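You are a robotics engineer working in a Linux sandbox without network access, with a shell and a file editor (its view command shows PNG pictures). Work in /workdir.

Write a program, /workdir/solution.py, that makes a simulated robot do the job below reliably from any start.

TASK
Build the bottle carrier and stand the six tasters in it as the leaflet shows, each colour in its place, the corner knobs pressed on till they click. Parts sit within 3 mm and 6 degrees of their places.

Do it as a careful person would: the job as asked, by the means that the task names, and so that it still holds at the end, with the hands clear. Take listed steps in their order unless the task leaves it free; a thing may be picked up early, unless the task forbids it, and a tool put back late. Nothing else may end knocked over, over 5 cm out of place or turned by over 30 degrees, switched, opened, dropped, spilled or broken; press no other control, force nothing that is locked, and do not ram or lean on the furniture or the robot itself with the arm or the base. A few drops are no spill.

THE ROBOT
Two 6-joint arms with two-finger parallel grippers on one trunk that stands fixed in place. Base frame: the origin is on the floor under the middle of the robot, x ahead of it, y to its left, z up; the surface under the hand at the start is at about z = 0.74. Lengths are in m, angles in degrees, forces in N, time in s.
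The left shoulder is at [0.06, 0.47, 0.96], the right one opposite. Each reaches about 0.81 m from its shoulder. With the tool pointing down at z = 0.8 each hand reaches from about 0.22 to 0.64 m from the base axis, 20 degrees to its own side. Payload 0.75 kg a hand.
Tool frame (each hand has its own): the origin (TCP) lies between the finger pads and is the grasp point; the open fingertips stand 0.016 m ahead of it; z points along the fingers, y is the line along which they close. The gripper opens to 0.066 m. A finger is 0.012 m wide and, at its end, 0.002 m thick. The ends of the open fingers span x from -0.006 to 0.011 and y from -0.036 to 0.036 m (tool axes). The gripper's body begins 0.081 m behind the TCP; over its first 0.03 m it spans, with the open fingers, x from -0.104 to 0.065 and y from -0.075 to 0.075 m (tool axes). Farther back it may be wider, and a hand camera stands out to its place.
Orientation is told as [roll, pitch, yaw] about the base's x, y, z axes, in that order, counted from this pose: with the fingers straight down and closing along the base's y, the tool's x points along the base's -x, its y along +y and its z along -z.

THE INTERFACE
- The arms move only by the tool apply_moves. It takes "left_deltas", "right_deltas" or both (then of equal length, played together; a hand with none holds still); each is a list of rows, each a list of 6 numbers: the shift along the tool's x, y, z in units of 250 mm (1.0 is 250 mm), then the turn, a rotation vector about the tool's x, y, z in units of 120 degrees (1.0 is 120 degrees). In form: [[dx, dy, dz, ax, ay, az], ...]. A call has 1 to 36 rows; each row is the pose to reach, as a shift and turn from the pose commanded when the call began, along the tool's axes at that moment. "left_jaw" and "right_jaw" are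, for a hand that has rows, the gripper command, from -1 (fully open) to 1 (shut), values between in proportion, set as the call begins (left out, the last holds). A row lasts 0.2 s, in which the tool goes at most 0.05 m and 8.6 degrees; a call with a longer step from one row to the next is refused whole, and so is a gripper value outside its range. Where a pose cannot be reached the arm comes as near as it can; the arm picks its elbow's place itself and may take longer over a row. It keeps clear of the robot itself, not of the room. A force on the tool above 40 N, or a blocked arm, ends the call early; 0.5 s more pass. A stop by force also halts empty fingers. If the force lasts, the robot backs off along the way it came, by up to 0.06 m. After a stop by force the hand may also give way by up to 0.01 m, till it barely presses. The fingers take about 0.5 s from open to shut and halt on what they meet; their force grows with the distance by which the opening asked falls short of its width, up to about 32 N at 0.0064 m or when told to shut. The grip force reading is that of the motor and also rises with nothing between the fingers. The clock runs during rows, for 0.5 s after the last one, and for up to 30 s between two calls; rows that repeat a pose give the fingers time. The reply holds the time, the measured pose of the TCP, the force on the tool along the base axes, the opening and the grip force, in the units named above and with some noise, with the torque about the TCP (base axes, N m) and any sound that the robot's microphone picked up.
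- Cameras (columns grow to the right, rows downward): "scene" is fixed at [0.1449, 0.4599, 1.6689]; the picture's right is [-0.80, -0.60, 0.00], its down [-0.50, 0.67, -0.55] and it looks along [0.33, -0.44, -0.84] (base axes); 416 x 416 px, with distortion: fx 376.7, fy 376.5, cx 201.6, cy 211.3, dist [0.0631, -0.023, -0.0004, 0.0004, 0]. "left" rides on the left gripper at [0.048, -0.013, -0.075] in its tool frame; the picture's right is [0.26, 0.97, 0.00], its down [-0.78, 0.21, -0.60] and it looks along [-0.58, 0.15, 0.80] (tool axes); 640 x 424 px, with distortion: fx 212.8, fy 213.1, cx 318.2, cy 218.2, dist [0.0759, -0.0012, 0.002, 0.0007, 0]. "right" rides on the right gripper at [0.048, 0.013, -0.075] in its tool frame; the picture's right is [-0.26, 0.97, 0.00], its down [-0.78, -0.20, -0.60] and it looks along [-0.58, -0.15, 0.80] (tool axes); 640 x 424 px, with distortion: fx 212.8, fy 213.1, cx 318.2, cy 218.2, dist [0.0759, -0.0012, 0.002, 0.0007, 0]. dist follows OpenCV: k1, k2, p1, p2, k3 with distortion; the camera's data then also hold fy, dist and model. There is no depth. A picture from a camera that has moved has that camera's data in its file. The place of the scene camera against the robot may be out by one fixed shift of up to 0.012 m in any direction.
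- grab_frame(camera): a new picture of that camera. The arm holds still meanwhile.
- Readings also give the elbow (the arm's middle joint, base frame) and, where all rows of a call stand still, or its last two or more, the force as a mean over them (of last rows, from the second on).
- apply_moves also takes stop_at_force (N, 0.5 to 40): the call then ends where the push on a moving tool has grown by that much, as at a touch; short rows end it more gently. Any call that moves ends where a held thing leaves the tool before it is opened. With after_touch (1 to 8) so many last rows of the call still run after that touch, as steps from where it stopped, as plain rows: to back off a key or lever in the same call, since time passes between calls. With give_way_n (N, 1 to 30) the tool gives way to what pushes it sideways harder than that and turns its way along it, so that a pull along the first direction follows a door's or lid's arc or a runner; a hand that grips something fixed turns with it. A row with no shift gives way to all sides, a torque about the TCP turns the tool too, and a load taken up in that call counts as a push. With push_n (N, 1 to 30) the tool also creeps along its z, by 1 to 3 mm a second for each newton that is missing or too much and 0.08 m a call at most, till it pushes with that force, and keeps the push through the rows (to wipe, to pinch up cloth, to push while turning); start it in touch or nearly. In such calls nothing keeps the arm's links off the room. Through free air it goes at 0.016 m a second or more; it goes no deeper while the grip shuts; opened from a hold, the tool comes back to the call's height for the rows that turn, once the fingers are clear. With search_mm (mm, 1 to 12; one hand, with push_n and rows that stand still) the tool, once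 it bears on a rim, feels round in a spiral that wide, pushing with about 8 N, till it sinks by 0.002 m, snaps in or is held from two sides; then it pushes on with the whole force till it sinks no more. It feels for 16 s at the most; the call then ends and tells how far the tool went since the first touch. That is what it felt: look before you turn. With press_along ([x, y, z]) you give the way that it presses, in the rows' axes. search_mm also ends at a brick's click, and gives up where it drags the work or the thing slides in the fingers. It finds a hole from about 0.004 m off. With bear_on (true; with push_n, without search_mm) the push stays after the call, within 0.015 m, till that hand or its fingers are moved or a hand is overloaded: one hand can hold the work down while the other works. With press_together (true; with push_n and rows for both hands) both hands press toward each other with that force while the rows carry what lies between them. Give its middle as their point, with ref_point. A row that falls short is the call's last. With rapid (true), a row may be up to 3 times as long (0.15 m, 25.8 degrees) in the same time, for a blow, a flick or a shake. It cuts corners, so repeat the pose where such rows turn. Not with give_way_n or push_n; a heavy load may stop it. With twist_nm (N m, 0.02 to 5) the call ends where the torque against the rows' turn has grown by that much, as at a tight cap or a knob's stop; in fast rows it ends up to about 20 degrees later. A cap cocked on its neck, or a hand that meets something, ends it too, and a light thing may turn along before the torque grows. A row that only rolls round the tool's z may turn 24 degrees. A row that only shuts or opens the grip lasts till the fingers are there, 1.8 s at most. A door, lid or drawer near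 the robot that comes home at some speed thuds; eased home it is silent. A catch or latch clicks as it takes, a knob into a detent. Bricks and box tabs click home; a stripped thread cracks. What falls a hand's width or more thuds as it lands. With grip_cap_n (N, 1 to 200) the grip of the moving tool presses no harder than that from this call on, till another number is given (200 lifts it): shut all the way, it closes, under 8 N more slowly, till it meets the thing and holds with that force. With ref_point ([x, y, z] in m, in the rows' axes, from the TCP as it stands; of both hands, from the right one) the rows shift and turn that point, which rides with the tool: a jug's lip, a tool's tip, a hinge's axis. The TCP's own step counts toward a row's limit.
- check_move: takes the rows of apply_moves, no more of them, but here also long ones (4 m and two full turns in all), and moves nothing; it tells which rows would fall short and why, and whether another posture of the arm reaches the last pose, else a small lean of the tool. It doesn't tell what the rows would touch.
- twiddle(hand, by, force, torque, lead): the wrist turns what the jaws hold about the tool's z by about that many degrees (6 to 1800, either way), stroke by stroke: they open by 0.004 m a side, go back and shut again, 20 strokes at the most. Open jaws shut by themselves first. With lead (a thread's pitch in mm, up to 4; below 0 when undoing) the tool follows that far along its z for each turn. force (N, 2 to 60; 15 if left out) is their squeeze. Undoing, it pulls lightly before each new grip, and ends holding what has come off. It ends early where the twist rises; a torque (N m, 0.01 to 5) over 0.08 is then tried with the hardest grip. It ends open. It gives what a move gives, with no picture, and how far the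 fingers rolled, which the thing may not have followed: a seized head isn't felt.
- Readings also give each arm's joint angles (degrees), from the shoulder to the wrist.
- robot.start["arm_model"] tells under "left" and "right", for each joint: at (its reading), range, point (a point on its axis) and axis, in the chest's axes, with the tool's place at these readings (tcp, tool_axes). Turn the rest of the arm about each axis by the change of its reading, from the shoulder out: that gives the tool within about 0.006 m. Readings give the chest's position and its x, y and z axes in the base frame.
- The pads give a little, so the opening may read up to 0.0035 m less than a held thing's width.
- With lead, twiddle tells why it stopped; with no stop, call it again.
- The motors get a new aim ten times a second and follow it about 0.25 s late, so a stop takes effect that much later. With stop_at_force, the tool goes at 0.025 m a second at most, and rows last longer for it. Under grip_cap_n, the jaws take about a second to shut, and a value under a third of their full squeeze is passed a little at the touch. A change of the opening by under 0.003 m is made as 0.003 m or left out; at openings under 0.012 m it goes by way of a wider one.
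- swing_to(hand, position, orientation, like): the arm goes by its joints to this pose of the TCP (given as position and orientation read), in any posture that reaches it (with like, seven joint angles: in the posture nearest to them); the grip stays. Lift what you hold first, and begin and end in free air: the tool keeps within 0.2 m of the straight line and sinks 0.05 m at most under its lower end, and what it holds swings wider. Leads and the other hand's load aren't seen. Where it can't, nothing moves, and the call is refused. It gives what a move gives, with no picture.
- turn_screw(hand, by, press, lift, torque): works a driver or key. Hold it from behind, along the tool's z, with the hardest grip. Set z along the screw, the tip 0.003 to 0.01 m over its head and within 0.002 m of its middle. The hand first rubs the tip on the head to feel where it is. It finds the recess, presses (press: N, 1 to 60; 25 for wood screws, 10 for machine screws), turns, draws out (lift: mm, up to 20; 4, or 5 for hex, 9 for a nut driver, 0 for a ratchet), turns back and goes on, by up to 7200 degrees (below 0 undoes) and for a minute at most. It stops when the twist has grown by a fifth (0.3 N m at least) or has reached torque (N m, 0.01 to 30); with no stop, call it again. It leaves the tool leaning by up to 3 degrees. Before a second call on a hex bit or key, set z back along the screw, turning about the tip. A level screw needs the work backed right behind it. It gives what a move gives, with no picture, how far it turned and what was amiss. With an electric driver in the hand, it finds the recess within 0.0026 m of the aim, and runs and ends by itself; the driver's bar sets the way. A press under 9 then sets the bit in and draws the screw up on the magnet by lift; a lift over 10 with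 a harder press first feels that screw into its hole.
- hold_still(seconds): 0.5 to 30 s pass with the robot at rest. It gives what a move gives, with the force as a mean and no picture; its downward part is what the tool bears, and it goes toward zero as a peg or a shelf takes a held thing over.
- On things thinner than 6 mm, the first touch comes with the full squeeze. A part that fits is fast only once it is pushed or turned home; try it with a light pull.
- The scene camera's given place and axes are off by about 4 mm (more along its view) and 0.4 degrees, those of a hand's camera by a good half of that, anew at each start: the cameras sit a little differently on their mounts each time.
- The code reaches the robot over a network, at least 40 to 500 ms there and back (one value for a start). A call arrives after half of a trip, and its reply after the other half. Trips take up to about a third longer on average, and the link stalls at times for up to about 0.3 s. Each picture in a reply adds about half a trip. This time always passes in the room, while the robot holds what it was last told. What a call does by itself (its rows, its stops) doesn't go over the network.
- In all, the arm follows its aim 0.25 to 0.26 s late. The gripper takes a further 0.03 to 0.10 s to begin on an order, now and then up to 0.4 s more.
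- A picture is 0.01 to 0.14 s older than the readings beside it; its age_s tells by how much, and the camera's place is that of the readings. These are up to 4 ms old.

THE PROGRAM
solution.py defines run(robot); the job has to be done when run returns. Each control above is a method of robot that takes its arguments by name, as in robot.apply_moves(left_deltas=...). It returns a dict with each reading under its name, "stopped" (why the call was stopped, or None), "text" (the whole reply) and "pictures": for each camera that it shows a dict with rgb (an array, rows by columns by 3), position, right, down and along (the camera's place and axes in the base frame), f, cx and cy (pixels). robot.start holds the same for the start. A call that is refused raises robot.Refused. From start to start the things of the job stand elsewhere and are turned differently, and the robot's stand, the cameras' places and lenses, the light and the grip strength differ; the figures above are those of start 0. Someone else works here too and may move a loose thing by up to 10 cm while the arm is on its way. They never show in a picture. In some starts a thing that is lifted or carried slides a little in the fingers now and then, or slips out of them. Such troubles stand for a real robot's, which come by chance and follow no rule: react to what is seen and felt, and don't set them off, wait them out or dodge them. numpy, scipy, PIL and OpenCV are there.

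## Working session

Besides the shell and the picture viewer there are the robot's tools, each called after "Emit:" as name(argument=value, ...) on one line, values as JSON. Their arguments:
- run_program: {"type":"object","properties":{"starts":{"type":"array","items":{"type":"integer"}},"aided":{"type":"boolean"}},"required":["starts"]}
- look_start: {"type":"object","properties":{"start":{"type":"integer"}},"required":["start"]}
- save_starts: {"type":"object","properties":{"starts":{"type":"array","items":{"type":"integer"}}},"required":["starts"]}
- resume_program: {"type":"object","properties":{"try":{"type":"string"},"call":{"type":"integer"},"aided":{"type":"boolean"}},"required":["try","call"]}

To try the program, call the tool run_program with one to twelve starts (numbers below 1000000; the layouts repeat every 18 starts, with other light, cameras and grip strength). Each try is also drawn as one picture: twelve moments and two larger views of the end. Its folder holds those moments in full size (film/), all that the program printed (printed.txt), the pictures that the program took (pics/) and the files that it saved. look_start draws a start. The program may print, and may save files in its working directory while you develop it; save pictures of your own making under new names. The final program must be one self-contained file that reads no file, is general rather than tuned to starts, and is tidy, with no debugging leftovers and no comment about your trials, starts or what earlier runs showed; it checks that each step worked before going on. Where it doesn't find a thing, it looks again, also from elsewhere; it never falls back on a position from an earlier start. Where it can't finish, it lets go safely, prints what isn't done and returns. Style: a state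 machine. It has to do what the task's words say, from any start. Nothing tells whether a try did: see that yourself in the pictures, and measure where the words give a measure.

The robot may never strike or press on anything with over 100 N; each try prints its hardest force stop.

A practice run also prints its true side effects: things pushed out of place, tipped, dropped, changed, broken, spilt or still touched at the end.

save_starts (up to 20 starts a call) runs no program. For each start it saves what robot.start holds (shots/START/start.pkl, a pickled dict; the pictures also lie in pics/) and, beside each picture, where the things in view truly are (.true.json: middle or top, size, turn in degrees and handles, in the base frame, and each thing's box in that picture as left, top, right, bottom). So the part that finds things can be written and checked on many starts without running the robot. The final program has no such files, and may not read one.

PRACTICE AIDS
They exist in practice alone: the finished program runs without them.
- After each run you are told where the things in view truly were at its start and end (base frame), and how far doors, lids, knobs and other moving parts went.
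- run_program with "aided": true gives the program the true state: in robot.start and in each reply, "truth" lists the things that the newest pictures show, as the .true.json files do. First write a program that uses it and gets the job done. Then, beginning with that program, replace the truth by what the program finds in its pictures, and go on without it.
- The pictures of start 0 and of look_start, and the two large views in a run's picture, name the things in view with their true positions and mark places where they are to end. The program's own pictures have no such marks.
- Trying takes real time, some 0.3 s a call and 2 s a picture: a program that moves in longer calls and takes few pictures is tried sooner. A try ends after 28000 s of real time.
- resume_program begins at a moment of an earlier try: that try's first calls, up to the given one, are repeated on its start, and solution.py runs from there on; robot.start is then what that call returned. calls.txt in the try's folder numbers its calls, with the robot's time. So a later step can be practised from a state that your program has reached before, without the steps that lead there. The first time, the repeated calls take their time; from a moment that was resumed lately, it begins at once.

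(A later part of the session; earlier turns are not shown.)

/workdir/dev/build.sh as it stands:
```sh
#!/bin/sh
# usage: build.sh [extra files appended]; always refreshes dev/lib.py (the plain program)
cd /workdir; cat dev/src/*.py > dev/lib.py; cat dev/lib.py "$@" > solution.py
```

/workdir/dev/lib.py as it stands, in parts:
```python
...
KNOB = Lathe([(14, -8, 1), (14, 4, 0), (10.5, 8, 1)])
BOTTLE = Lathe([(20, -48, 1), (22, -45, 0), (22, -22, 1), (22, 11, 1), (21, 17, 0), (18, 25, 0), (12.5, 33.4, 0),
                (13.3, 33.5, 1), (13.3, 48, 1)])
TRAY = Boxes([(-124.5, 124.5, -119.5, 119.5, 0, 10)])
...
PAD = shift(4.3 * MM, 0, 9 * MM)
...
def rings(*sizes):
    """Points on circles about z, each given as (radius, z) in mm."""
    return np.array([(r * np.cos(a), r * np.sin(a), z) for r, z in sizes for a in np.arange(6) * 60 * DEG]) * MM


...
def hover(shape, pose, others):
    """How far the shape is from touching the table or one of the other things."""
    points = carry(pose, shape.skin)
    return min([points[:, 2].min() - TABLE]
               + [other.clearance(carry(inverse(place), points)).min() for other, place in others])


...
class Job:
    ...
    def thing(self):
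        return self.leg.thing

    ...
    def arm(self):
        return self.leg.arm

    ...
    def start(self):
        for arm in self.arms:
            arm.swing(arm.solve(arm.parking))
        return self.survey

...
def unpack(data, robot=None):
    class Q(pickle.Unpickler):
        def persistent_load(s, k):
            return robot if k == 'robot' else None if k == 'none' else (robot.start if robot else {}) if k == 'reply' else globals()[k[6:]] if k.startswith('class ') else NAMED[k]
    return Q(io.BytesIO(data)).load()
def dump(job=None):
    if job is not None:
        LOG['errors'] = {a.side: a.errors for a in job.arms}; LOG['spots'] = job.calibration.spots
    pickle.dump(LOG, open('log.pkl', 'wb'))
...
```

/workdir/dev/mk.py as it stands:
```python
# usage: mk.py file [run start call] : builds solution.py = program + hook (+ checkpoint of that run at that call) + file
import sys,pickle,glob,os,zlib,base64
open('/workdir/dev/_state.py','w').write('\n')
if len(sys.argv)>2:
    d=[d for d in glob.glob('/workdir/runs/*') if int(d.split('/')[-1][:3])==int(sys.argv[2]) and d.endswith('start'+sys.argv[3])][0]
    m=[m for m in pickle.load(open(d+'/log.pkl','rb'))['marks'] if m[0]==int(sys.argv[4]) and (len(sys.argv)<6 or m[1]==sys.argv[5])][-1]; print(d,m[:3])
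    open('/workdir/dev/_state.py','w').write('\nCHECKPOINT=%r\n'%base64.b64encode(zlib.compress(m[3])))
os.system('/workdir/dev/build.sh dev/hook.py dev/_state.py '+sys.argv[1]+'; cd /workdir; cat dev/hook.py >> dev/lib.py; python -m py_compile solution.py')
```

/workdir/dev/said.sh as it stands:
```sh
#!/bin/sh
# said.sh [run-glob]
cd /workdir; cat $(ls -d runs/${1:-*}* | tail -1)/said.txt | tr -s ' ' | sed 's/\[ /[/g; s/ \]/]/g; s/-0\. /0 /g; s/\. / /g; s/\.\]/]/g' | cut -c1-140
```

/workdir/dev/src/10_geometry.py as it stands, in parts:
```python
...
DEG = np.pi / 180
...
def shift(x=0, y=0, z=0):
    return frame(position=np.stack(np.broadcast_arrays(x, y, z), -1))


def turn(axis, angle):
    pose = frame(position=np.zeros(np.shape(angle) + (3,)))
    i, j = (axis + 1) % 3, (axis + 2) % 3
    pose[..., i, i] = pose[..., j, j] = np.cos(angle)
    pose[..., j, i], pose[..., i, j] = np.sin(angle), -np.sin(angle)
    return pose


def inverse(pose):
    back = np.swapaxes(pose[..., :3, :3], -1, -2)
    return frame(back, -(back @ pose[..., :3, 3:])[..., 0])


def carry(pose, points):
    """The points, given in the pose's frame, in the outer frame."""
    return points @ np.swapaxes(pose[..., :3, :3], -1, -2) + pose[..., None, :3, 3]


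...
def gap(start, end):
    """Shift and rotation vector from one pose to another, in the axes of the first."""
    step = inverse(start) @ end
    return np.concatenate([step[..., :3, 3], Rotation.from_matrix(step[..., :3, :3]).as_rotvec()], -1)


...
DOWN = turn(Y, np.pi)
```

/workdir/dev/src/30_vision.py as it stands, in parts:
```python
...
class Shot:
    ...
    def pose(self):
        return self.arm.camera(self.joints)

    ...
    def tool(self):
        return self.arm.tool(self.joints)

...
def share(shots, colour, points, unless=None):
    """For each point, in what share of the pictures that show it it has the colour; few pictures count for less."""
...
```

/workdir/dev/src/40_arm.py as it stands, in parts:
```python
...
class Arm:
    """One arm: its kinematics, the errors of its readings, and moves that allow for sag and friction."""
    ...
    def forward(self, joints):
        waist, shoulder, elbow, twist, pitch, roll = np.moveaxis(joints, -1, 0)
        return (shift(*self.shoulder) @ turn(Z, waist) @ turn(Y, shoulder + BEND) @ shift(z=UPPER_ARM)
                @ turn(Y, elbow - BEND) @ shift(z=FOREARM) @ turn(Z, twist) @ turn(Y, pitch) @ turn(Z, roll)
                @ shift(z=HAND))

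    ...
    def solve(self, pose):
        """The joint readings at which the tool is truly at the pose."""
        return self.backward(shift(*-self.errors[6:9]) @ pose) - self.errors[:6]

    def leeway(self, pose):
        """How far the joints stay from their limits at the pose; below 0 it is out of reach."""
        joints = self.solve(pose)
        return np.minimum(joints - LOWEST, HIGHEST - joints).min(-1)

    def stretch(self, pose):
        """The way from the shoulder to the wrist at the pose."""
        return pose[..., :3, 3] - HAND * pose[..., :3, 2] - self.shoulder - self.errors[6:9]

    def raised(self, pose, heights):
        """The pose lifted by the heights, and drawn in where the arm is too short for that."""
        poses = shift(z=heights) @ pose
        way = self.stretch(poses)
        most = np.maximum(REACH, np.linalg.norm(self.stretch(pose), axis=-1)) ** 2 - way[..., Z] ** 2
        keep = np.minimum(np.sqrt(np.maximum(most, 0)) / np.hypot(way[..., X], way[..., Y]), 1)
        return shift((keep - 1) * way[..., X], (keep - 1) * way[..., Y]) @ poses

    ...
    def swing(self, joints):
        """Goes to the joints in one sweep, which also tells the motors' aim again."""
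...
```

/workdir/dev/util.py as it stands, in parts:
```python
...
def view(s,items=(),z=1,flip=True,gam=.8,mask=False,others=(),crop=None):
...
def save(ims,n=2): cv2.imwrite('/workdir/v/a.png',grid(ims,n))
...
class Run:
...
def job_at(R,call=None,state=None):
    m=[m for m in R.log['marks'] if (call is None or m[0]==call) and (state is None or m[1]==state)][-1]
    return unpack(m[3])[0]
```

```bash
cd /workdir; for s in 0 3 4 5 7 8 9 10 11 12 13 14; do d=runs/031_start$s; echo $s $(ls $d/pics | grep -c png) $(stat -c %y $d/solution.py | cut -c12-19) $(stat -c %y $d/pics/$(ls -t $d/pics | head -1) | cut -c12-19) $(stat -c %y $d/pics/$(ls -tr $d/pics | head -1) | cut -c12-19) $(head -c 200 $d/printed.txt | tr '\n' '|'); done; for s in 0 1 2 5; do d=runs/030_start$s; echo $s $(ls $d/pics | grep -c png) $(stat -c %y $d/solution.py | cut -c12-19) $(stat -c %y $d/pics/$(ls -t $d/pics | head -1) | cut -c12-19) $(stat -c %y $d/pics/$(ls -tr $d/pics | head -1) | cut -c12-19); done; free -g; nproc; df -h /workdir | tail -1; du -sh runs
```

```text
0 166 20:56:38 00:00:00 00:00:00 pick: the fingers missed the knob|survey: row 3 steps farther than a row can; nothing moved|survey: row 3 steps farther than a row can; nothing moved|survey: row 3 steps farther than a row can; nothin
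3 281 20:56:37 00:00:00 00:00:00 pick: the green bottle isn't where it was|press: the right arm can't reach along the line|choose: there is no way to bring a knob to its place|choose: there is no way to bring a knob to its place|choo
4 32 20:56:39 00:00:00 00:00:00
5 32 20:56:40 00:00:00 00:00:00
7 32 20:55:46 00:00:00 00:00:00
8 32 20:56:16 00:00:00 00:00:00
9 308 20:55:46 00:00:00 00:00:00 pick: this is no yellow bottle|pick: this is no yellow bottle|pick: this is no yellow bottle|pick: this is no yellow bottle|pick: this is no yellow bottle|set_down: the green bottle isn't where it was
10 419 20:56:15 00:00:00 00:00:00 pick: the fingers missed the knob|not done: the knob of step 7|not done: the knob of step 7|not done: the red bottle of step 8|not done: the yellow bottle of step 8|not done: the green bottle of step
11 32 20:55:46 00:00:00 00:00:00
12 32 20:56:15 00:00:00 00:00:00
13 32 20:56:16 00:00:00 00:00:00
14 32 20:55:46 00:00:00 00:00:00
0 156 20:16:32 00:00:00 00:00:00
1 290 20:16:32 00:00:00 00:00:00
2 242 20:16:32 00:00:00 00:00:00
5 148 20:16:32 00:00:00 00:00:00
               total        used        free      shared  buff/cache   available
Mem:               3           0           3           0           0           3
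Swap:              0           0           0
2
/dev/vda        252G  3.5G   78G   5% /
2.0G	runs
```

```bash
cd /workdir; export OMP_NUM_THREADS=1; cat > dev/t_a.py <<'E'
from util import *
R=Run(31,0)
J=job_at(R,567,'recover'); S=J.scene
print(J.right.opening, J.thing.pose, J.leg.grip, J.right.joints/DEG, sep='\n'); print(gap(J.thing.pose,J.right.tool()@PAD)*U)
print(J.right.tool(), hover(KNOB,J.thing.pose,[(TRAY,S.tray.pose)]))
ims=[view(R[i],[(KNOB,J.thing.pose)],z=1.5) for i in (161,162)]
R=Run(31,10)
m=[m for m in R.log['marks'] if m[1]=='recover'][0]; J=unpack(m[3])[0]; print(m[:3],J.right.opening,J.thing.pose,gap(J.thing.pose,J.right.tool()@PAD)*U,J.right.tool())
ims+=[view(R[i],[(KNOB,J.thing.pose)],z=1.5) for i in (m[2]-2,m[2]-1)]
save(ims,2)
E
cd dev; python t_a.py; cd ..; sed -n '560,572p' runs/031_start0/calls.txt;  dev/said.sh 031_start10 | awk 'NR>205' | grep -v "^\[.*\(bring\|inspect\|aim\|dip\|lower\|choose\)" | cut -c1-110 | head -70
```

```text
0.0
[[ 0.    0.05 -1.    0.32]
 [-1.   -0.   -0.   -0.38]
 [-0.    1.    0.05  0.75]
 [ 0.    0.    0.    1.  ]]
Grip(hold=array([[-0.67,  0.  ,  0.74, -0.  ],
       [ 0.  ,  1.  ,  0.  ,  0.  ],
       [-0.74,  0.  , -0.67,  0.01],
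       [ 0.  ,  0.  ,  0.  ,  1.  ]]), width=0.028, cost=0)
[ 36.07  -8.36 160.06 -99.38  22.53 -49.73]
[ -3.06  88.39   7.2   98.04  97.72 -46.17]
[[ 0.79  0.01  0.61  0.31]
 [ 0.   -1.    0.01 -0.37]
 [ 0.61 -0.01 -0.79  0.84]
 [ 0.    0.    0.    1.  ]] -0.0032222902398241215
(588, 'recover', 169) 0.0 [[ 0.    1.   -0.01  0.61]
 [-1.    0.   -0.01 -0.32]
 [-0.01  0.01  1.    0.74]
 [ 0.    0.    0.    1.  ]] [  -1.14    7.96   19.89 -140.44 -108.16   -6.5 ] [[ 0.96 -0.26  0.09  0.61]
 [-0.25 -0.97 -0.02 -0.32]
 [ 0.1  -0.   -1.    0.77]
 [ 0.    0.    0.    1.  ]]
560 1505.8 s grab_frame
561 1507.4 s apply_moves
562 1507.9 s grab_frame
563 1511.1 s apply_moves
564 1514.7 s apply_moves
565 1518.4 s apply_moves
566 1521.9 s apply_moves
567 1523.8 s apply_moves
568 1525.4 s apply_moves
569 1527.5 s apply_moves
570 1529.1 s apply_moves
571 1530.9 s apply_moves
572 1534.1 s apply_moves
 pic153 n518 [0.1 -0.2 13.9 0.5 -0.3 -0.1] B0.80 [0.2 -0.1 -0] H0.82 F -2.1 
 pic154 n520 [-0.5 0.2 2.1 -0.2 0.6 -0.6] B0.82 [-0.3 -0.9 0.5] H0.78 F -0.4 
 pic155 n522 [0.1 0.3 1.7 0.1 -0.1 -0.1] B0.83 [-0.1 0 -0] H0.76 F 2.4 
[523 press knob r pic156]
 press 10.0 [-0.5, -2.4, 12.4] [0 0.3 -0.4]
 SOUND heard: snap
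 press 14.0 [-1.3, -6.0, 14.5] [0 0.4 -1.3]
 press -0.0 [2.4, 7.0, 0.4] [0.1 0.3 -1]
[532 check knob r pic157]
 find_again pic158 0.92 180 [0.1 0.3 -0.1 0.2 1 0]
[538 pick knob r pic159]
 find_again pic159 0.78 79 [-2.5 -0.7 -0.6 0.5 0.7 -0]
 find_again pic160 0.76 160 [1.6 -0.1 0.7 0.5 -1.1 -0]
[549 set_down knob r pic161]
 find_again pic162 1.00 79 [-0.5 1.2 -5.4 -0.6 1.1 -0]
[557 pick red bottle r pic163]
 find_again pic163 0.86 239 [-0.1 -0.5 0.5 -0.2 0.3 -0]
 find_again pic164 0.83 474 [0 -0.3 0.2 0.7 0.1 -0]
[569 set_down red bottle r pic165]
 find_again pic166 0.84 241 [2.5 0.2 1.6 0.2 -0.2 0]
[577 pick knob r pic167]
 find_again pic167 0.82 91 [-0.3 0.5 -2.8 2.5 -0.8 0]
 find_again pic168 0.74 182 [-0.3 -0.2 0.4 0.9 -0.7 0]
TROUBLE pick the fingers missed the knob
[588 recover knob r pic169]
[594 survey knob r pic169]
[631 take_stock knob r pic186]
[636 pick yellow bottle r pic188]
 find_again pic188 0.82 220 [-0.7 0.9 2.4 -0.2 0.3 -0]
 find_again pic189 0.83 452 [0.1 -0.1 -0.9 0.2 -0.1 0]
[645 set_down yellow bottle r pic190]
 find_again pic191 0.79 231 [-0.7 1.2 3.6 0.1 -0.6 -0]
[652 pick yellow bottle r pic192]
 find_again pic192 0.88 199 [0.2 0 2.5 -0.2 -0.5 -0]
 find_again pic193 0.83 440 [-0.1 0.1 -0.8 0 0.3 0]
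[660 set_down yellow bottle r pic194]
 find_again pic195 0.82 220 [-1.6 -0.3 0.8 -0.4 -0.3 0]
[667 pick green bottle r pic196]
 find_again pic196 0.83 223 [-0.3 0 0.8 0 0.6 -0]
 find_again pic197 0.81 459 [-0.1 -0.1 -0.2 0.1 -0.1 0]
[676 set_down green bottle r pic198]
 find_again pic199 0.82 208 [0.8 1 4.2 -0.1 -0.9 0]
[683 pick green bottle r pic200]
 find_again pic200 0.91 207 [-0.2 0.2 1.1 0 -0.2 -0]
 find_again pic201 0.82 441 [0.2 0 -2.6 -0.1 0.1 0]
[691 set_down green bottle r pic202]
 find_again pic203 0.84 215 [0.4 0.3 2.7 -0.4 -0.7 -0]
[698 pick green bottle r pic204]
 find_again pic204 0.86 209 [0.5 -0.2 -0.7 -0.4 0.2 -0]
 find_again pic205 0.80 441 [-0.1 0.2 -1.1 0.3 0 0]
[709 set_down green bottle r pic206]
 find_again pic207 0.80 194 [-0.7 0.4 4.1 0.1 -2 -0]
[716 pick green bottle r pic208]
 find_again pic208 0.89 183 [-0.1 -0.5 1.9 -0.5 -0.1 -0]
 find_again pic209 0.81 406 [0 0.1 -0.5 0.2 -0.1 -0]
[725 set_down green bottle r pic210]
 find_again pic211 0.76 218 [-0.6 -0.1 -0.8 -0.7 -0.6 -0]
[732 pick green bottle r pic212]
 find_again pic212 0.77 203 [-0.5 0.3 1.8 -0.4 0.1 -0]
 find_again pic213 0.83 447 [-0.2 0.1 -1 0.5 0.6 -0]
[742 set_down green bottle r pic214]
 find_again pic215 0.83 196 [-0.2 0.8 3.7 0.4 -1.2 0]
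[749 pick green bottle r pic216]
 find_again pic216 0.89 184 [0.2 -0.3 2.7 -0.8 -0.8 0]
 find_again pic217 0.79 412 [-0.1 0 -1.8 0.2 -0.3 -0]
[760 set_down green bottle r pic218]
 find_again pic219 0.83 235 [0.2 0 -0.2 -0.3 0.2 -0]
[767 pick green bottle r pic220]
 find_again pic220 0.87 225 [0.2 0.2 0.8 0 -0.1 -0]
 find_again pic221 0.86 460 [0 0 -0.4 0 0 -0]
```

View /workdir/v/a.png

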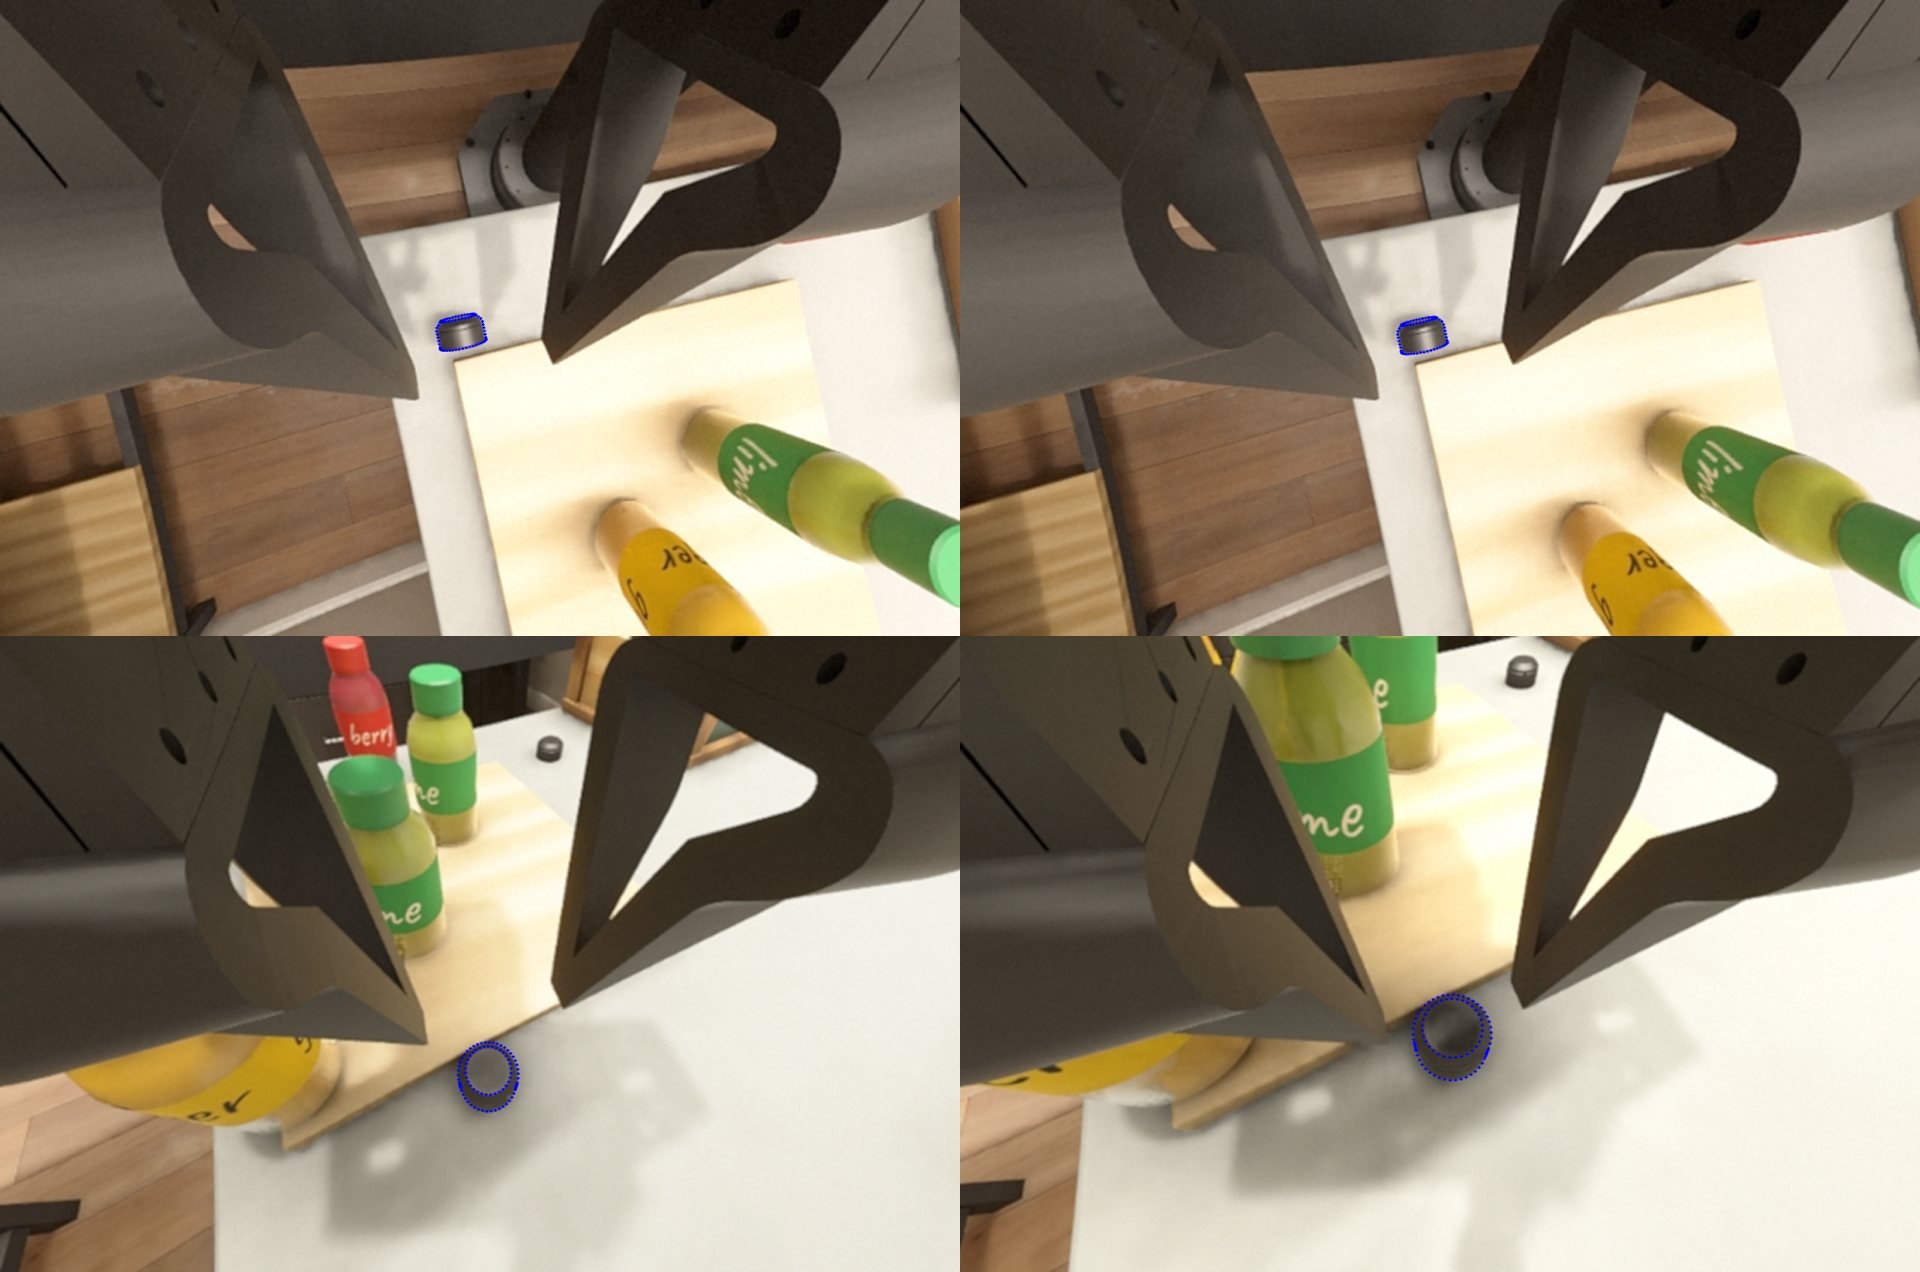

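```bash
cd /workdir; export OMP_NUM_THREADS=1; cat > dev/t_a.py <<'E'
from util import *
S0=pickle.load(open('/workdir/shots/0/start.pkl','rb'))
m=S0['arm_model']['right']; print([(j.get('name'),j['range']) for j in m['joints']] if 'joints' in m else m)
R=Run(31,10)
for c in (577,636,667,1500):
    m=[m for m in R.log['marks'] if m[0]>=c and m[1]=='pick'][0]; J=unpack(m[3])[0]; S=J.scene
    print(m[:3],J.thing.name,[(t.name[:3],(t.pose[:3,3]*1e3).round().tolist(),round(t.pose[2,2],2)) for t in S.loose])
    if c==577:
        T=J.leg.start@J.leg.grip.hold; print(T); 
        for t in S.loose: print(t.name,(inverse(T)@t.pose@shift(z=t.shape.half[Z]))[:3,3]*1e3)
print(S.tray.pose)
R=Run(31,3)
for m in R.log['marks']:
    if m[1]=='recover':
        J=unpack(m[3])[0]; S=J.scene; print(m[:3],J.thing.name,J.arm.joints/DEG,[(t.name[:3],(t.pose[:3,3]*1e3).round().tolist(),round(t.pose[2,2],2)) for t in S.loose if isinstance(t.shape,Lathe)])
E
cd dev; python t_a.py; cd ..;  dev/said.sh 031_start3 | sed -n '6,26p;205,258p' | grep -v "^\[.*\(bring\|inspect\|aim\|dip\|lower\|choose\)" | cut -c1-110
```

```text
{'at': [51.95, 16.5, 0.0, 71.12, 0.03, 93.68, 51.6], 'range': [[-175.0, 175.0], [-104.0, 70.0], [0.0, 0.0], [2.0, 178.0], [-175.0, 175.0], [-105.0, 126.0], [-175.0, 175.0]], 'point': [[0.06, -0.47, -0.0481], [0.06, -0.47, 0.0], [0.06, -0.47, 0.0], [0.1477, -0.3579, 0.2707], [0.2709, -0.2006, 0.279], [0.3324, -0.1219, 0.2832], [0.3309, -0.1237, 0.1785]], 'axis': [[0.0, 0.0, 1.0], [-0.7875, 0.6163, 0.0], [0.0, 0.0, 0.0], [-0.7875, 0.6163, 0.0], [0.6158, 0.7868, 0.0415], [-0.7875, 0.6163, 0.0005], [-0.0144, -0.0176, -0.9997]], 'slides': [False, False, False, False, False, False, False], 'tcp': [0.3296, -0.1254, 0.0835], 'tool_axes': [[-0.9999, -0.0054, 0.0137], [-0.0056, 0.9998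, -0.0175], [-0.0136, -0.0175, -0.9998]]}
(577, 'pick', 167) knob [('gre', [431.0, -252.0, 797.0], np.float64(1.0)), ('red', [312.0, -380.0, 790.0], np.float64(1.0)), ('gre', [514.0, -320.0, 797.0], np.float64(1.0)), ('yel', [566.0, -398.0, 797.0], np.float64(1.0)), ('yel', [439.0, -357.0, 797.0], np.float64(1.0)), ('red', [310.0, -269.0, 788.0], np.float64(1.0)), ('kno', [354.0, -94.0, 743.0], np.float64(1.0)), ('kno', [610.0, -321.0, 747.0], np.float64(1.0))]
[[ 0.97 -0.26 -0.    0.61]
 [-0.26 -0.97  0.   -0.32]
 [-0.    0.   -1.    0.76]
 [ 0.    0.    0.    1.  ]]
green bottle [-186.16  -20.64  -87.57]
red bottle [-267.98  134.11  -79.74]
green bottle [-88.72  23.41 -87.39]
yellow bottle [-18.99  86.01 -86.84]
yellow bottle [-151.86   79.21  -87.32]
red bottle [-298.95   28.04  -78.17]
knob [-301.18 -153.32    7.27]
knob [4.72 0.15 2.51]
(636, 'pick', 188) yellow bottle [('gre', [431.0, -252.0, 797.0], np.float64(1.0)), ('red', [312.0, -380.0, 790.0], np.float64(1.0)), ('gre', [514.0, -320.0, 797.0], np.float64(1.0)), ('yel', [566.0, -398.0, 797.0], np.float64(1.0)), ('yel', [439.0, -357.0, 797.0], np.float64(1.0)), ('red', [310.0, -269.0, 788.0], np.float64(1.0)), ('kno', [354.0, -94.0, 743.0], np.float64(1.0)), ('kno', [610.0, -320.0, 745.0], np.float64(1.0))]
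(667, 'pick', 196) green bottle [('gre', [431.0, -252.0, 797.0], np.float64(1.0)), ('red', [312.0, -380.0, 790.0], np.float64(1.0)), ('gre', [514.0, -320.0, 797.0], np.float64(1.0)), ('yel', [533.0, -215.0, 799.0], np.float64(1.0)), ('yel', [439.0, -357.0, 797.0], np.float64(1.0)), ('red', [310.0, -269.0, 788.0], np.float64(1.0)), ('kno', [354.0, -94.0, 743.0], np.float64(1.0)), ('kno', [610.0, -320.0, 745.0], np.float64(1.0))]
(1513, 'pick', 404) green bottle [('gre', [431.0, -252.0, 797.0], np.float64(1.0)), ('red', [312.0, -380.0, 790.0], np.float64(1.0)), ('gre', [535.0, -365.0, 800.0], np.float64(1.0)), ('yel', [533.0, -215.0, 799.0], np.float64(1.0)), ('yel', [439.0, -357.0, 797.0], np.float64(1.0)), ('red', [310.0, -269.0, 788.0], np.float64(1.0)), ('kno', [354.0, -94.0, 743.0], np.float64(1.0)), ('kno', [610.0, -320.0, 745.0], np.float64(1.0))]
[[ 1.    0.03 -0.    0.47]
 [-0.03  1.    0.   -0.28]
 [ 0.   -0.    1.    0.74]
 [ 0.    0.    0.    1.  ]]
(67, 'recover', 30) green bottle [ 36.87  58.68  41.76  19.37  52.83 105.26] [('gre', [419.0, -75.0, 798.0], np.float64(1.0)), ('red', [625.0, -147.0, 789.0], np.float64(1.0)), ('red', [468.0, -239.0, 797.0], np.float64(1.0)), ('yel', [546.0, -242.0, 798.0], np.float64(1.0)), ('gre', [561.0, 30.0, 760.0], np.float64(0.14)), ('yel', [310.0, -71.0, 786.0], np.float64(1.0)), ('kno', [385.0, -255.0, 758.0], np.float64(1.0)), ('kno', [607.0, -257.0, 748.0], np.float64(1.0)), ('kno', [355.0, -128.0, 758.0], np.float64(1.0)), ('kno', [294.0, -247.0, 748.0], np.float64(1.0))]
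(576, 'recover', 186) knob [ 65.35  65.17  24.56  12.43  71.92 153.44] [('gre', [419.0, -75.0, 798.0], np.float64(1.0)), ('red', [625.0, -147.0, 789.0], np.float64(1.0)), ('red', [468.0, -239.0, 797.0], np.float64(1.0)), ('yel', [546.0, -242.0, 798.0], np.float64(1.0)), ('yel', [310.0, -71.0, 786.0], np.float64(1.0)), ('kno', [607.0, -257.0, 748.0], np.float64(1.0)), ('gre', [562.0, 41.0, 758.0], np.float64(0.25))]
(692, 'recover', 221) red bottle [42.46 52.62 38.27 -4.54 84.31 43.52] [('gre', [536.0, -154.0, 800.0], np.float64(1.0)), ('red', [625.0, -147.0, 789.0], np.float64(1.0)), ('red', [504.0, -79.0, 802.0], np.float64(1.0)), ('yel', [546.0, -242.0, 798.0], np.float64(1.0)), ('yel', [295.0, -49.0, 788.0], np.float64(1.0)), ('kno', [370.0, -170.0, 753.0], np.float64(1.0)), ('gre', [563.0, 34.0, 758.0], np.float64(0.13))]
(740, 'recover', 240) red bottle [ -0.58 -34.38 124.68   1.2   90.4    0.23] [('gre', [536.0, -154.0, 800.0], np.float64(1.0)), ('red', [625.0, -147.0, 789.0], np.float64(1.0)), ('red', [504.0, -79.0, 802.0], np.float64(1.0)), ('yel', [546.0, -242.0, 798.0], np.float64(1.0)), ('yel', [295.0, -49.0, 788.0], np.float64(1.0)), ('kno', [370.0, -170.0, 753.0], np.float64(1.0)), ('gre', [560.0, 32.0, 762.0], np.float64(-0.02))]
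(786, 'recover', 259) red bottle [ -0.51 -34.58 124.81   1.4   90.36   0.29] [('gre', [536.0, -154.0, 800.0], np.float64(1.0)), ('red', [625.0, -147.0, 789.0], np.float64(1.0)), ('red', [504.0, -79.0, 802.0], np.float64(1.0)), ('yel', [546.0, -242.0, 798.0], np.float64(1.0)), ('yel', [295.0, -49.0, 788.0], np.float64(1.0)), ('kno', [370.0, -170.0, 753.0], np.float64(1.0)), ('gre', [560.0, 32.0, 762.0], np.float64(-0.02))]
(832, 'recover', 278) red bottle [ -0.4  -34.41 124.79   1.3   90.22   0.31] [('gre', [536.0, -154.0, 800.0], np.float64(1.0)), ('red', [625.0, -147.0, 789.0], np.float64(1.0)), ('red', [504.0, -79.0, 802.0], np.float64(1.0)), ('yel', [546.0, -242.0, 798.0], np.float64(1.0)), ('yel', [295.0, -49.0, 788.0], np.float64(1.0)), ('kno', [370.0, -170.0, 753.0], np.float64(1.0)), ('gre', [560.0, 32.0, 762.0], np.float64(-0.02))]
[64 place_base pic29]
[64 pick green bottle r pic29]
TROUBLE pick the green bottle isn't where it was
[67 recover green bottle r pic30]
[73 survey green bottle r pic30]
[110 calibrate green bottle r pic47]
[137 take_stock green bottle r pic59]
[137 place_base green bottle r pic59]
[174 place_base green bottle r pic72]
[174 pick end board l pic72]
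 find_again pic72 0.88 93 [-0.4 0.3 -0.1 0 0.2 -0.2]
 find_again pic73 0.85 198 [0 0.1 0 0.2 0.1 -0.1]
 pic74 n184 [23.6 -0.5 81.4 -0.3 -0.4 0.1] B0.91 [-0.3 -0.5 0] H0.96 F 0.8 T dz1 t0
 pic75 n190 [3.2 -2.6 72 -1 -1.1 0.2] B0.89 [0.1 0 -0] H0.86 F -2.1 T dz-0 t1
 pic76 n192 [-0.4 0.8 52.4 0.6 0.8 -0.3] B0.89 [-0.9 -0.9 0.5] H0.88 F 0.0 T dz0 t1
 pic174 n531 [-0.1 -0.1 2.4 -0.5 0.6 -0.6] B0.80 [0.6 -0.5 0.5] H0.76 F -0.8 
 pic175 n533 [0.4 0.2 1.9 0.2 0 0] B0.83 [-0.2 0.2 -0] H0.71 F 3.7 
[534 press knob r pic176]
 press 10.0 [2.5, 2.3, 13.8] [0.1 -0.3 -0.2]
 SOUND heard: snap
 press 14.0 [-1.3, -2.1, 16.7] [0 -0.5 -1.4]
 press -0.0 [1.7, 3.2, -0.5] [-0.2 -0.7 -1.2]
[543 check knob r pic177]
 find_again pic178 0.88 179 [-0.3 -0.4 1.6 -1.5 0.4 0]
[549 pick knob r pic179]
 find_again pic179 1.00 81 [0.4 0.2 -2.8 -0.4 0.2 -0]
 find_again pic180 0.95 161 [0.1 -0.1 0.3 -1.6 -0.4 0]
 pic181 n565 [1.6 0.4 20.6 1.1 1.2 -0.7] B0.87 [0.2 -0.6 0.1] H0.80 F -1.3 
 pic182 n568 [0.2 0 7.5 0.2 -0.2 0] B0.93 [0.2 -0.4 0] H0.77 F -1.4 
 pic183 n570 [-1.1 0.7 6.2 0.2 -0.4 -0.5] B0.88 [1 -0.6 0.6] H0.74 F 1.0 
 pic184 n572 [-0.8 0.3 -0.9 0.1 0.3 0] B0.89 [0.2 0 0.1] H0.75 F 0.9 
[573 press knob r pic185]
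TROUBLE press the right arm can't reach along the line
[576 recover knob r pic186]
[582 survey knob r pic186]
[619 take_stock knob r pic203]
[624 pick knob r pic205]
 find_again pic205 1.00 91 [-0.1 0.3 -3 -0.7 -3.1 0]
 find_again pic206 0.88 182 [0.1 -0.1 1.2 -0.1 -0.2 -0]
[637 set_down knob r pic207]
 find_again pic208 1.00 67 [0.5 0.2 -4.8 -0.3 1.8 0]
[645 pick green bottle r pic209]
 find_again pic209 0.85 225 [-0.4 -0.1 2 0.5 0.1 0]
 find_again pic210 0.88 452 [0.1 -0.3 0.3 0.6 -0.4 -0]
[654 set_down green bottle r pic211]
 find_again pic212 0.81 237 [1.2 1.3 2.4 0 -0.8 0]
[661 pick yellow bottle r pic213]
 find_again pic213 0.85 223 [-0.1 -0.7 2.9 0.1 -0.3 -0]
 find_again pic214 0.81 457 [0.4 -0.2 0.4 0.1 -0.4 0]
[670 set_down yellow bottle r pic215]
 find_again pic216 0.74 224 [0.1 1 -0.1 -1.2 -0.3 -0]
[677 pick red bottle r pic217]
 find_again pic217 0.83 245 [-0.5 -0.4 3.5 0.3 0 -0]
 find_again pic218 0.81 489 [-0.1 -0.4 0.9 0.9 -0.4 0]
[685 set_down red bottle r pic219]
 find_again pic220 0.86 242 [-0.7 1.3 3.7 -0.3 -1.3 0]
TROUBLE choose there is no way to bring a knob to its place
```

```bash
cd /workdir; export OMP_NUM_THREADS=1; dev/said.sh 031_start9 | sed -n '283,340p' | grep -v "^\[.*\(bring\|inspect\|aim\|dip\|lower\|choose\)" | cut -c1-110; cat > dev/t_a.py <<'E'
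from util import *
R=Run(31,9); ims=[]
ms=[m for m in R.log['marks'] if m[1]=='recover']
for m in (ms[0],ms[-1]):
    J=unpack(m[3])[0]; S=J.scene; print(m[:3],J.thing.name,J.thing.pose,[(t.name[:3],(t.pose[:3,3]*1e3).round().tolist(),round(t.pose[2,2],2)) for t in S.loose if isinstance(t.shape,Lathe)])
    ims+=[view(R[i],[(BOTTLE,J.thing.pose)]) for i in range(m[2]-2,m[2])]
    if m is ms[0]:
        sh=[R[i] for i in range(m[2]-2,m[2])]; pts=carry(J.thing.pose, rings((12, -10), (12, 5), (6, 40)))
        print({c:share(sh,c,pts).mean() for c in ('red','yellow','green','vivid')})
    else: print(J.leg.end,S.outline,S.tray.pose)
R=Run(31,3); J=job_at(R,67); ims+=[view(R[29],[(BOTTLE,J.thing.pose)])]; 
ims+=[cv2.resize(cv2.imread(sorted(glob.glob('/workdir/runs/031_start9/film/*'))[-1]),(640,424))]
save(ims,3); print(sorted(glob.glob('/workdir/runs/031_start9/film/*')))
E
cd dev; python t_a.py
```

```text
 find_again pic191 0.71 381 [1.4 -1.5 -0.7 -0.6 -0.7 0]
[647 pick yellow bottle r pic192]
 find_again pic192 0.98 130 [-0.4 0.2 2.9 -1.4 0.5 0]
 find_again pic193 0.89 242 [0.1 0.3 -1.1 0.2 -0.3 0]
TROUBLE pick this is no yellow bottle
[654 recover yellow bottle r pic194]
[660 survey yellow bottle r pic194]
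[697 take_stock yellow bottle r pic211]
[702 pick yellow bottle r pic213]
 find_again pic213 0.97 127 [-0.1 -0.4 1.1 -0.3 0.5 -0]
 find_again pic214 0.93 236 [0.3 0.4 -0.8 0.5 -0.5 0]
TROUBLE pick this is no yellow bottle
[709 recover yellow bottle r pic215]
[715 survey yellow bottle r pic215]
[752 take_stock yellow bottle r pic232]
[757 pick yellow bottle r pic234]
 find_again pic234 0.98 124 [-0.4 -0.4 0.8 -0.1 0.5 0]
 find_again pic235 0.89 234 [0.2 0.3 -0.6 0.2 -0.3 0]
TROUBLE pick this is no yellow bottle
[764 recover yellow bottle r pic236]
[770 survey yellow bottle r pic236]
[807 take_stock yellow bottle r pic253]
[812 pick yellow bottle r pic255]
 find_again pic255 0.99 127 [0 -0.2 0.7 -0.5 0.1 -0]
 find_again pic256 0.91 237 [0.1 0.2 -0.5 0.3 -0.2 0]
TROUBLE pick this is no yellow bottle
[819 recover yellow bottle r pic257]
[825 survey yellow bottle r pic257]
[862 take_stock yellow bottle r pic274]
[867 pick yellow bottle r pic276]
 find_again pic276 0.98 126 [-0.2 -0.2 0.1 -0.3 0.2 -0]
 find_again pic277 0.95 242 [0.3 0.2 -0.1 0.1 -0.5 -0]
TROUBLE pick this is no yellow bottle
[874 recover yellow bottle r pic278]
[880 survey yellow bottle r pic278]
[917 take_stock yellow bottle r pic295]
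[922 pick red bottle r pic297]
 find_again pic297 0.81 121 [1 -0.5 2.5 1.5 0.9 0]
 find_again pic298 0.68 314 [0.4 -0.5 0.3 -0.5 -0.1 0]
[933 set_down red bottle r pic299]
 find_again pic300 0.56 136 [8 0.9 3.7 -0.9 -0.8 0]
[940 pick green bottle r pic301]
 find_again pic301 0.86 224 [0.4 0.8 3.5 -1 0.1 0]
 find_again pic302 0.80 454 [0.1 0.2 0.2 0.1 0.5 0]
[951 set_down green bottle r pic303]
 SOUND heard: thud
TROUBLE set_down the green bottle isn't where it was
(654, 'recover', 194) yellow bottle [[ 0.    1.    0.    0.66]
 [-1.    0.   -0.   -0.09]
 [-0.   -0.    1.    0.79]
 [ 0.    0.    0.    1.  ]] [('red', [604.0, -11.0, 798.0], np.float64(1.0)), ('yel', [659.0, -94.0, 790.0], np.float64(1.0)), ('gre', [579.0, -200.0, 798.0], np.float64(1.0)), ('yel', [306.0, -183.0, 761.0], np.float64(-0.02))]
{'red': np.float64(0.0), 'yellow': np.float64(0.022222222222222223), 'green': np.float64(0.0), 'vivid': np.float64(0.022222222222222223)}
(959, 'recover', 305) green bottle [[ 1.    0.    0.    0.55]
 [ 0.    1.    0.   -0.23]
 [ 0.    0.    1.    0.79]
 [ 0.    0.    0.    1.  ]] [('red', [468.0, -229.0, 792.0], np.float64(1.0)), ('yel', [659.0, -95.0, 791.0], np.float64(1.0)), ('gre', [550.0, -230.0, 788.0], np.float64(1.0)), ('yel', [306.0, -183.0, 761.0], np.float64(-0.02))]
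[[ 1.    0.    0.    0.55]
 [ 0.    1.    0.   -0.23]
 [ 0.    0.    1.    0.79]
 [ 0.    0.    0.    1.  ]] [[ 0.8   0.66]
 [ 0.3   0.66]
 [ 0.3   0.3 ]
 [ 0.3  -0.27]
 [ 0.76 -0.27]
 [ 0.8  -0.27]] [[-1.   -0.06 -0.    0.45]
 [ 0.06 -1.   -0.01  0.49]
 [-0.   -0.01  1.    0.74]
 [ 0.    0.    0.    1.  ]]
['/workdir/runs/031_start9/film/00_0s.png', '/workdir/runs/031_start9/film/01_55s.png', '/workdir/runs/031_start9/film/02_129s.png', '/workdir/runs/031_start9/film/03_232s.png', '/workdir/runs/031_start9/film/04_391s.png', '/workdir/runs/031_start9/film/05_610s.png', '/workdir/runs/031_start9/film/06_946s.png', '/workdir/runs/031_start9/film/07_1165s.png', '/workdir/runs/031_start9/film/08_1440s.png', '/workdir/runs/031_start9/film/09_1776s.png', '/workdir/runs/031_start9/film/10_2320s.png', '/workdir/runs/031_start9/film/11_2754s.png']
```

View /workdir/v/a.png

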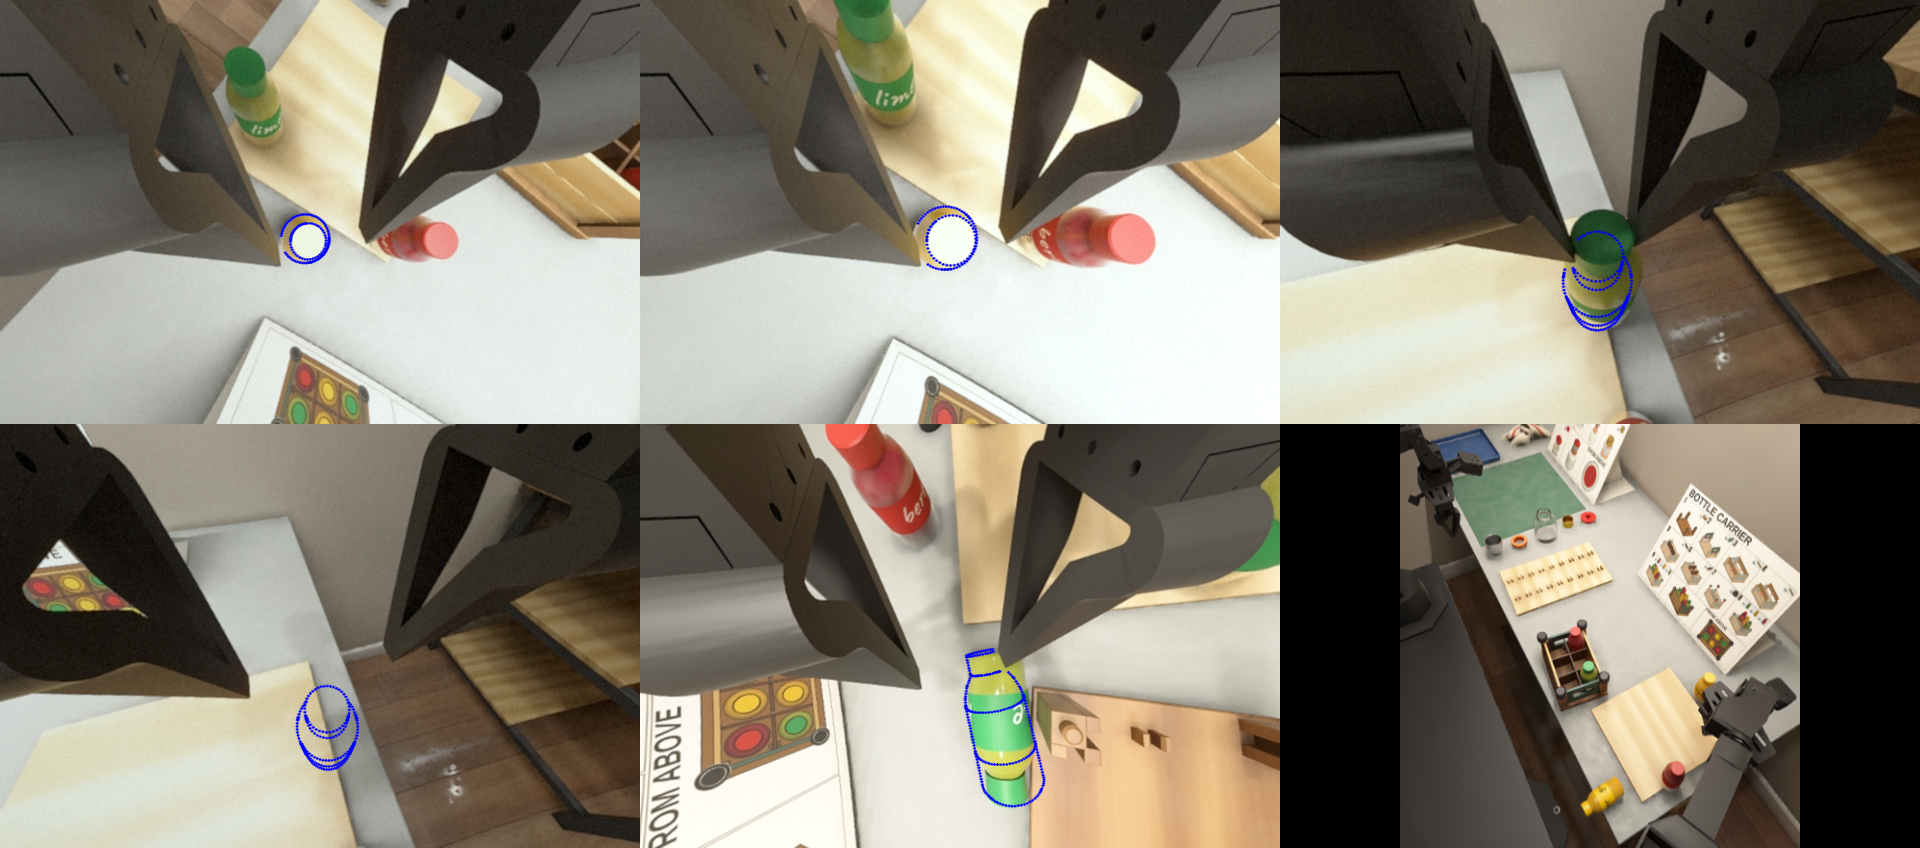

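```bash
cd /workdir; export OMP_NUM_THREADS=1
cat > dev/t_a.py <<'E'
from util import *
R=Run(31,0); J=job_at(R,567,'recover'); a=J.right
T=J.leg.start@J.leg.grip.hold
for h in (0,.028,.07,.1): print(a.solve(a.raised(T,h))/DEG, a.stretch(a.raised(T,h)))
print(repr(T.tolist()))
E
(cd dev; python t_a.py)
cat > dev/x_r.py <<'E'
def run(robot):
    a = Arm(robot, "right"); out = []
    a.swing(a.solve(a.parking))
    def ask(q):
        path = np.linspace(a.aim, q, 12)[1:]
        rows = gap(a.forward(a.aim), a.forward(path)) / np.repeat([0.25, 120 * DEG], 3)
        try: return robot.check_move(right_deltas=rows.tolist())["text"]
        except Exception as e: return "REF " + str(e)
    print(ask(np.radians([36, -3, 163, -85, 23, -60]))[:700])
    print(ask(np.radians([36, 0, 100, 0, 80, 0]))[:300])
    rng = np.random.default_rng(1)
    while len(out) < 500:
        p = np.array([rng.uniform(.24, .42), rng.uniform(-.5, -.05), rng.uniform(.755, .92)])
        T = shift(*p) @ turn(Z, rng.uniform(-np.pi, np.pi)) @ turn(Y, rng.uniform(0, 90) * DEG) @ turn(Z, rng.uniform(-np.pi, np.pi)) @ DOWN
        q = a.solve(T)
        if a.leeway(T) > -8 * DEG and (q[2] > 125 * DEG or rng.random() < .15): out.append((q, ask(q)))
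    pickle.dump(out, open("reach.pkl", "wb"))
E
python dev/mk.py dev/x_r.py
```

```text
[  35.63   23.16  159.96 -145.87   42.47    2.18] [ 0.13  0.09 -0.05]
[  35.63   12.9   161.1  -138.6    35.18   -6.92] [ 0.13  0.09 -0.02]
[  35.63   -2.32  161.01 -116.34   25.5   -32.1 ] [0.13 0.09 0.02]
[ 35.63 -12.07 159.64 -89.95  22.76 -60.58] [0.13 0.09 0.05]
[[0.7852921646971441, 0.009406403938159872, 0.6190539036547834, 0.309391573565333], [0.007387102124847508, -0.9999557588038344, 0.005823328708299316, -0.3758580063473388], [0.6190812925516896, 0.0, -0.7853269084989573, 0.7571485656570756], [0.0, 0.0, 0.0, 1.0]]
```

Emit:
run_program(starts=[0], aided=true)

```text
start 0: the program ran to its end; ended at 191 s after 503 calls; force stops 0; side effects: none; picture: runs/032_start0/film.png
truly, at the start (base frame, m): carrier base middle [0.419, 0.043, 0.782], turned 22.0 degrees; side slat middle [0.332, 0.337, 0.765], turned -90.0 degrees; side slat middle [0.368, 0.337, 0.765], turned -90.0 degrees; side slat middle [0.404, 0.337, 0.765], turned -90.0 degrees; side slat middle [0.44, 0.337, 0.765], turned -90.0 degrees; long divider middle [0.476, 0.337, 0.772], turned -90.0 degrees; short divider middle [0.512, 0.336, 0.772], turned -90.0 degrees; short divider middle [0.548, 0.336, 0.772], turned -90.0 degrees; end board middle [0.584, 0.336, 0.78], turned -90.0 degrees; end board middle [0.62, 0.336, 0.78], turned -90.0 degrees; berry taster bottle middle [0.625, -0.239, 0.788], turned 167.0 degrees; ginger taster bottle middle [0.465, -0.302, 0.798], turned 130.0 degrees; lime taster bottle middle [0.544, -0.379, 0.798], turned 40.0 degrees; lime taster bottle middle [0.425, -0.23, 0.798], turned -108.0 degrees; ginger taster bottle middle [0.621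, -0.387, 0.788], turned -149.0 degrees; berry taster bottle middle [0.286, -0.166, 0.788], turned 64.0 degrees
truly, at the end (base frame, m): carrier base middle [0.419, 0.043, 0.782], turned 22.0 degrees; side slat middle [0.332, 0.337, 0.765], turned -90.0 degrees; side slat middle [0.368, 0.337, 0.765], turned -90.0 degrees; side slat middle [0.404, 0.337, 0.765], turned -90.0 degrees; side slat middle [0.44, 0.337, 0.765], turned -90.0 degrees; long divider middle [0.476, 0.337, 0.772], turned -90.0 degrees; short divider middle [0.512, 0.336, 0.772], turned -90.0 degrees; short divider middle [0.548, 0.336, 0.772], turned -90.0 degrees; end board middle [0.584, 0.336, 0.78], turned -90.0 degrees; end board middle [0.62, 0.336, 0.78], turned -90.0 degrees; berry taster bottle middle [0.625, -0.239, 0.788], turned 167.0 degrees; ginger taster bottle middle [0.465, -0.302, 0.798], turned 130.0 degrees; lime taster bottle middle [0.544, -0.379, 0.798], turned 40.0 degrees; lime taster bottle middle [0.425, -0.23, 0.798], turned -108.0 degrees; ginger taster bottle middle [0.621, -0.387, 0.788], turned -149.0 degrees; berry taster bottle middle [0.286, -0.166, 0.788], turned 64.0 degrees
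right hand would fall short: row 11 (row 11: the arm would meet the robot's body; short by 0.039 m and 19.0 degrees; no clear posture reaches the last pose from here; it does with the tool turned by [-17.0, 21.0, -12.0] degrees about the base axes)
every row is in reach
```

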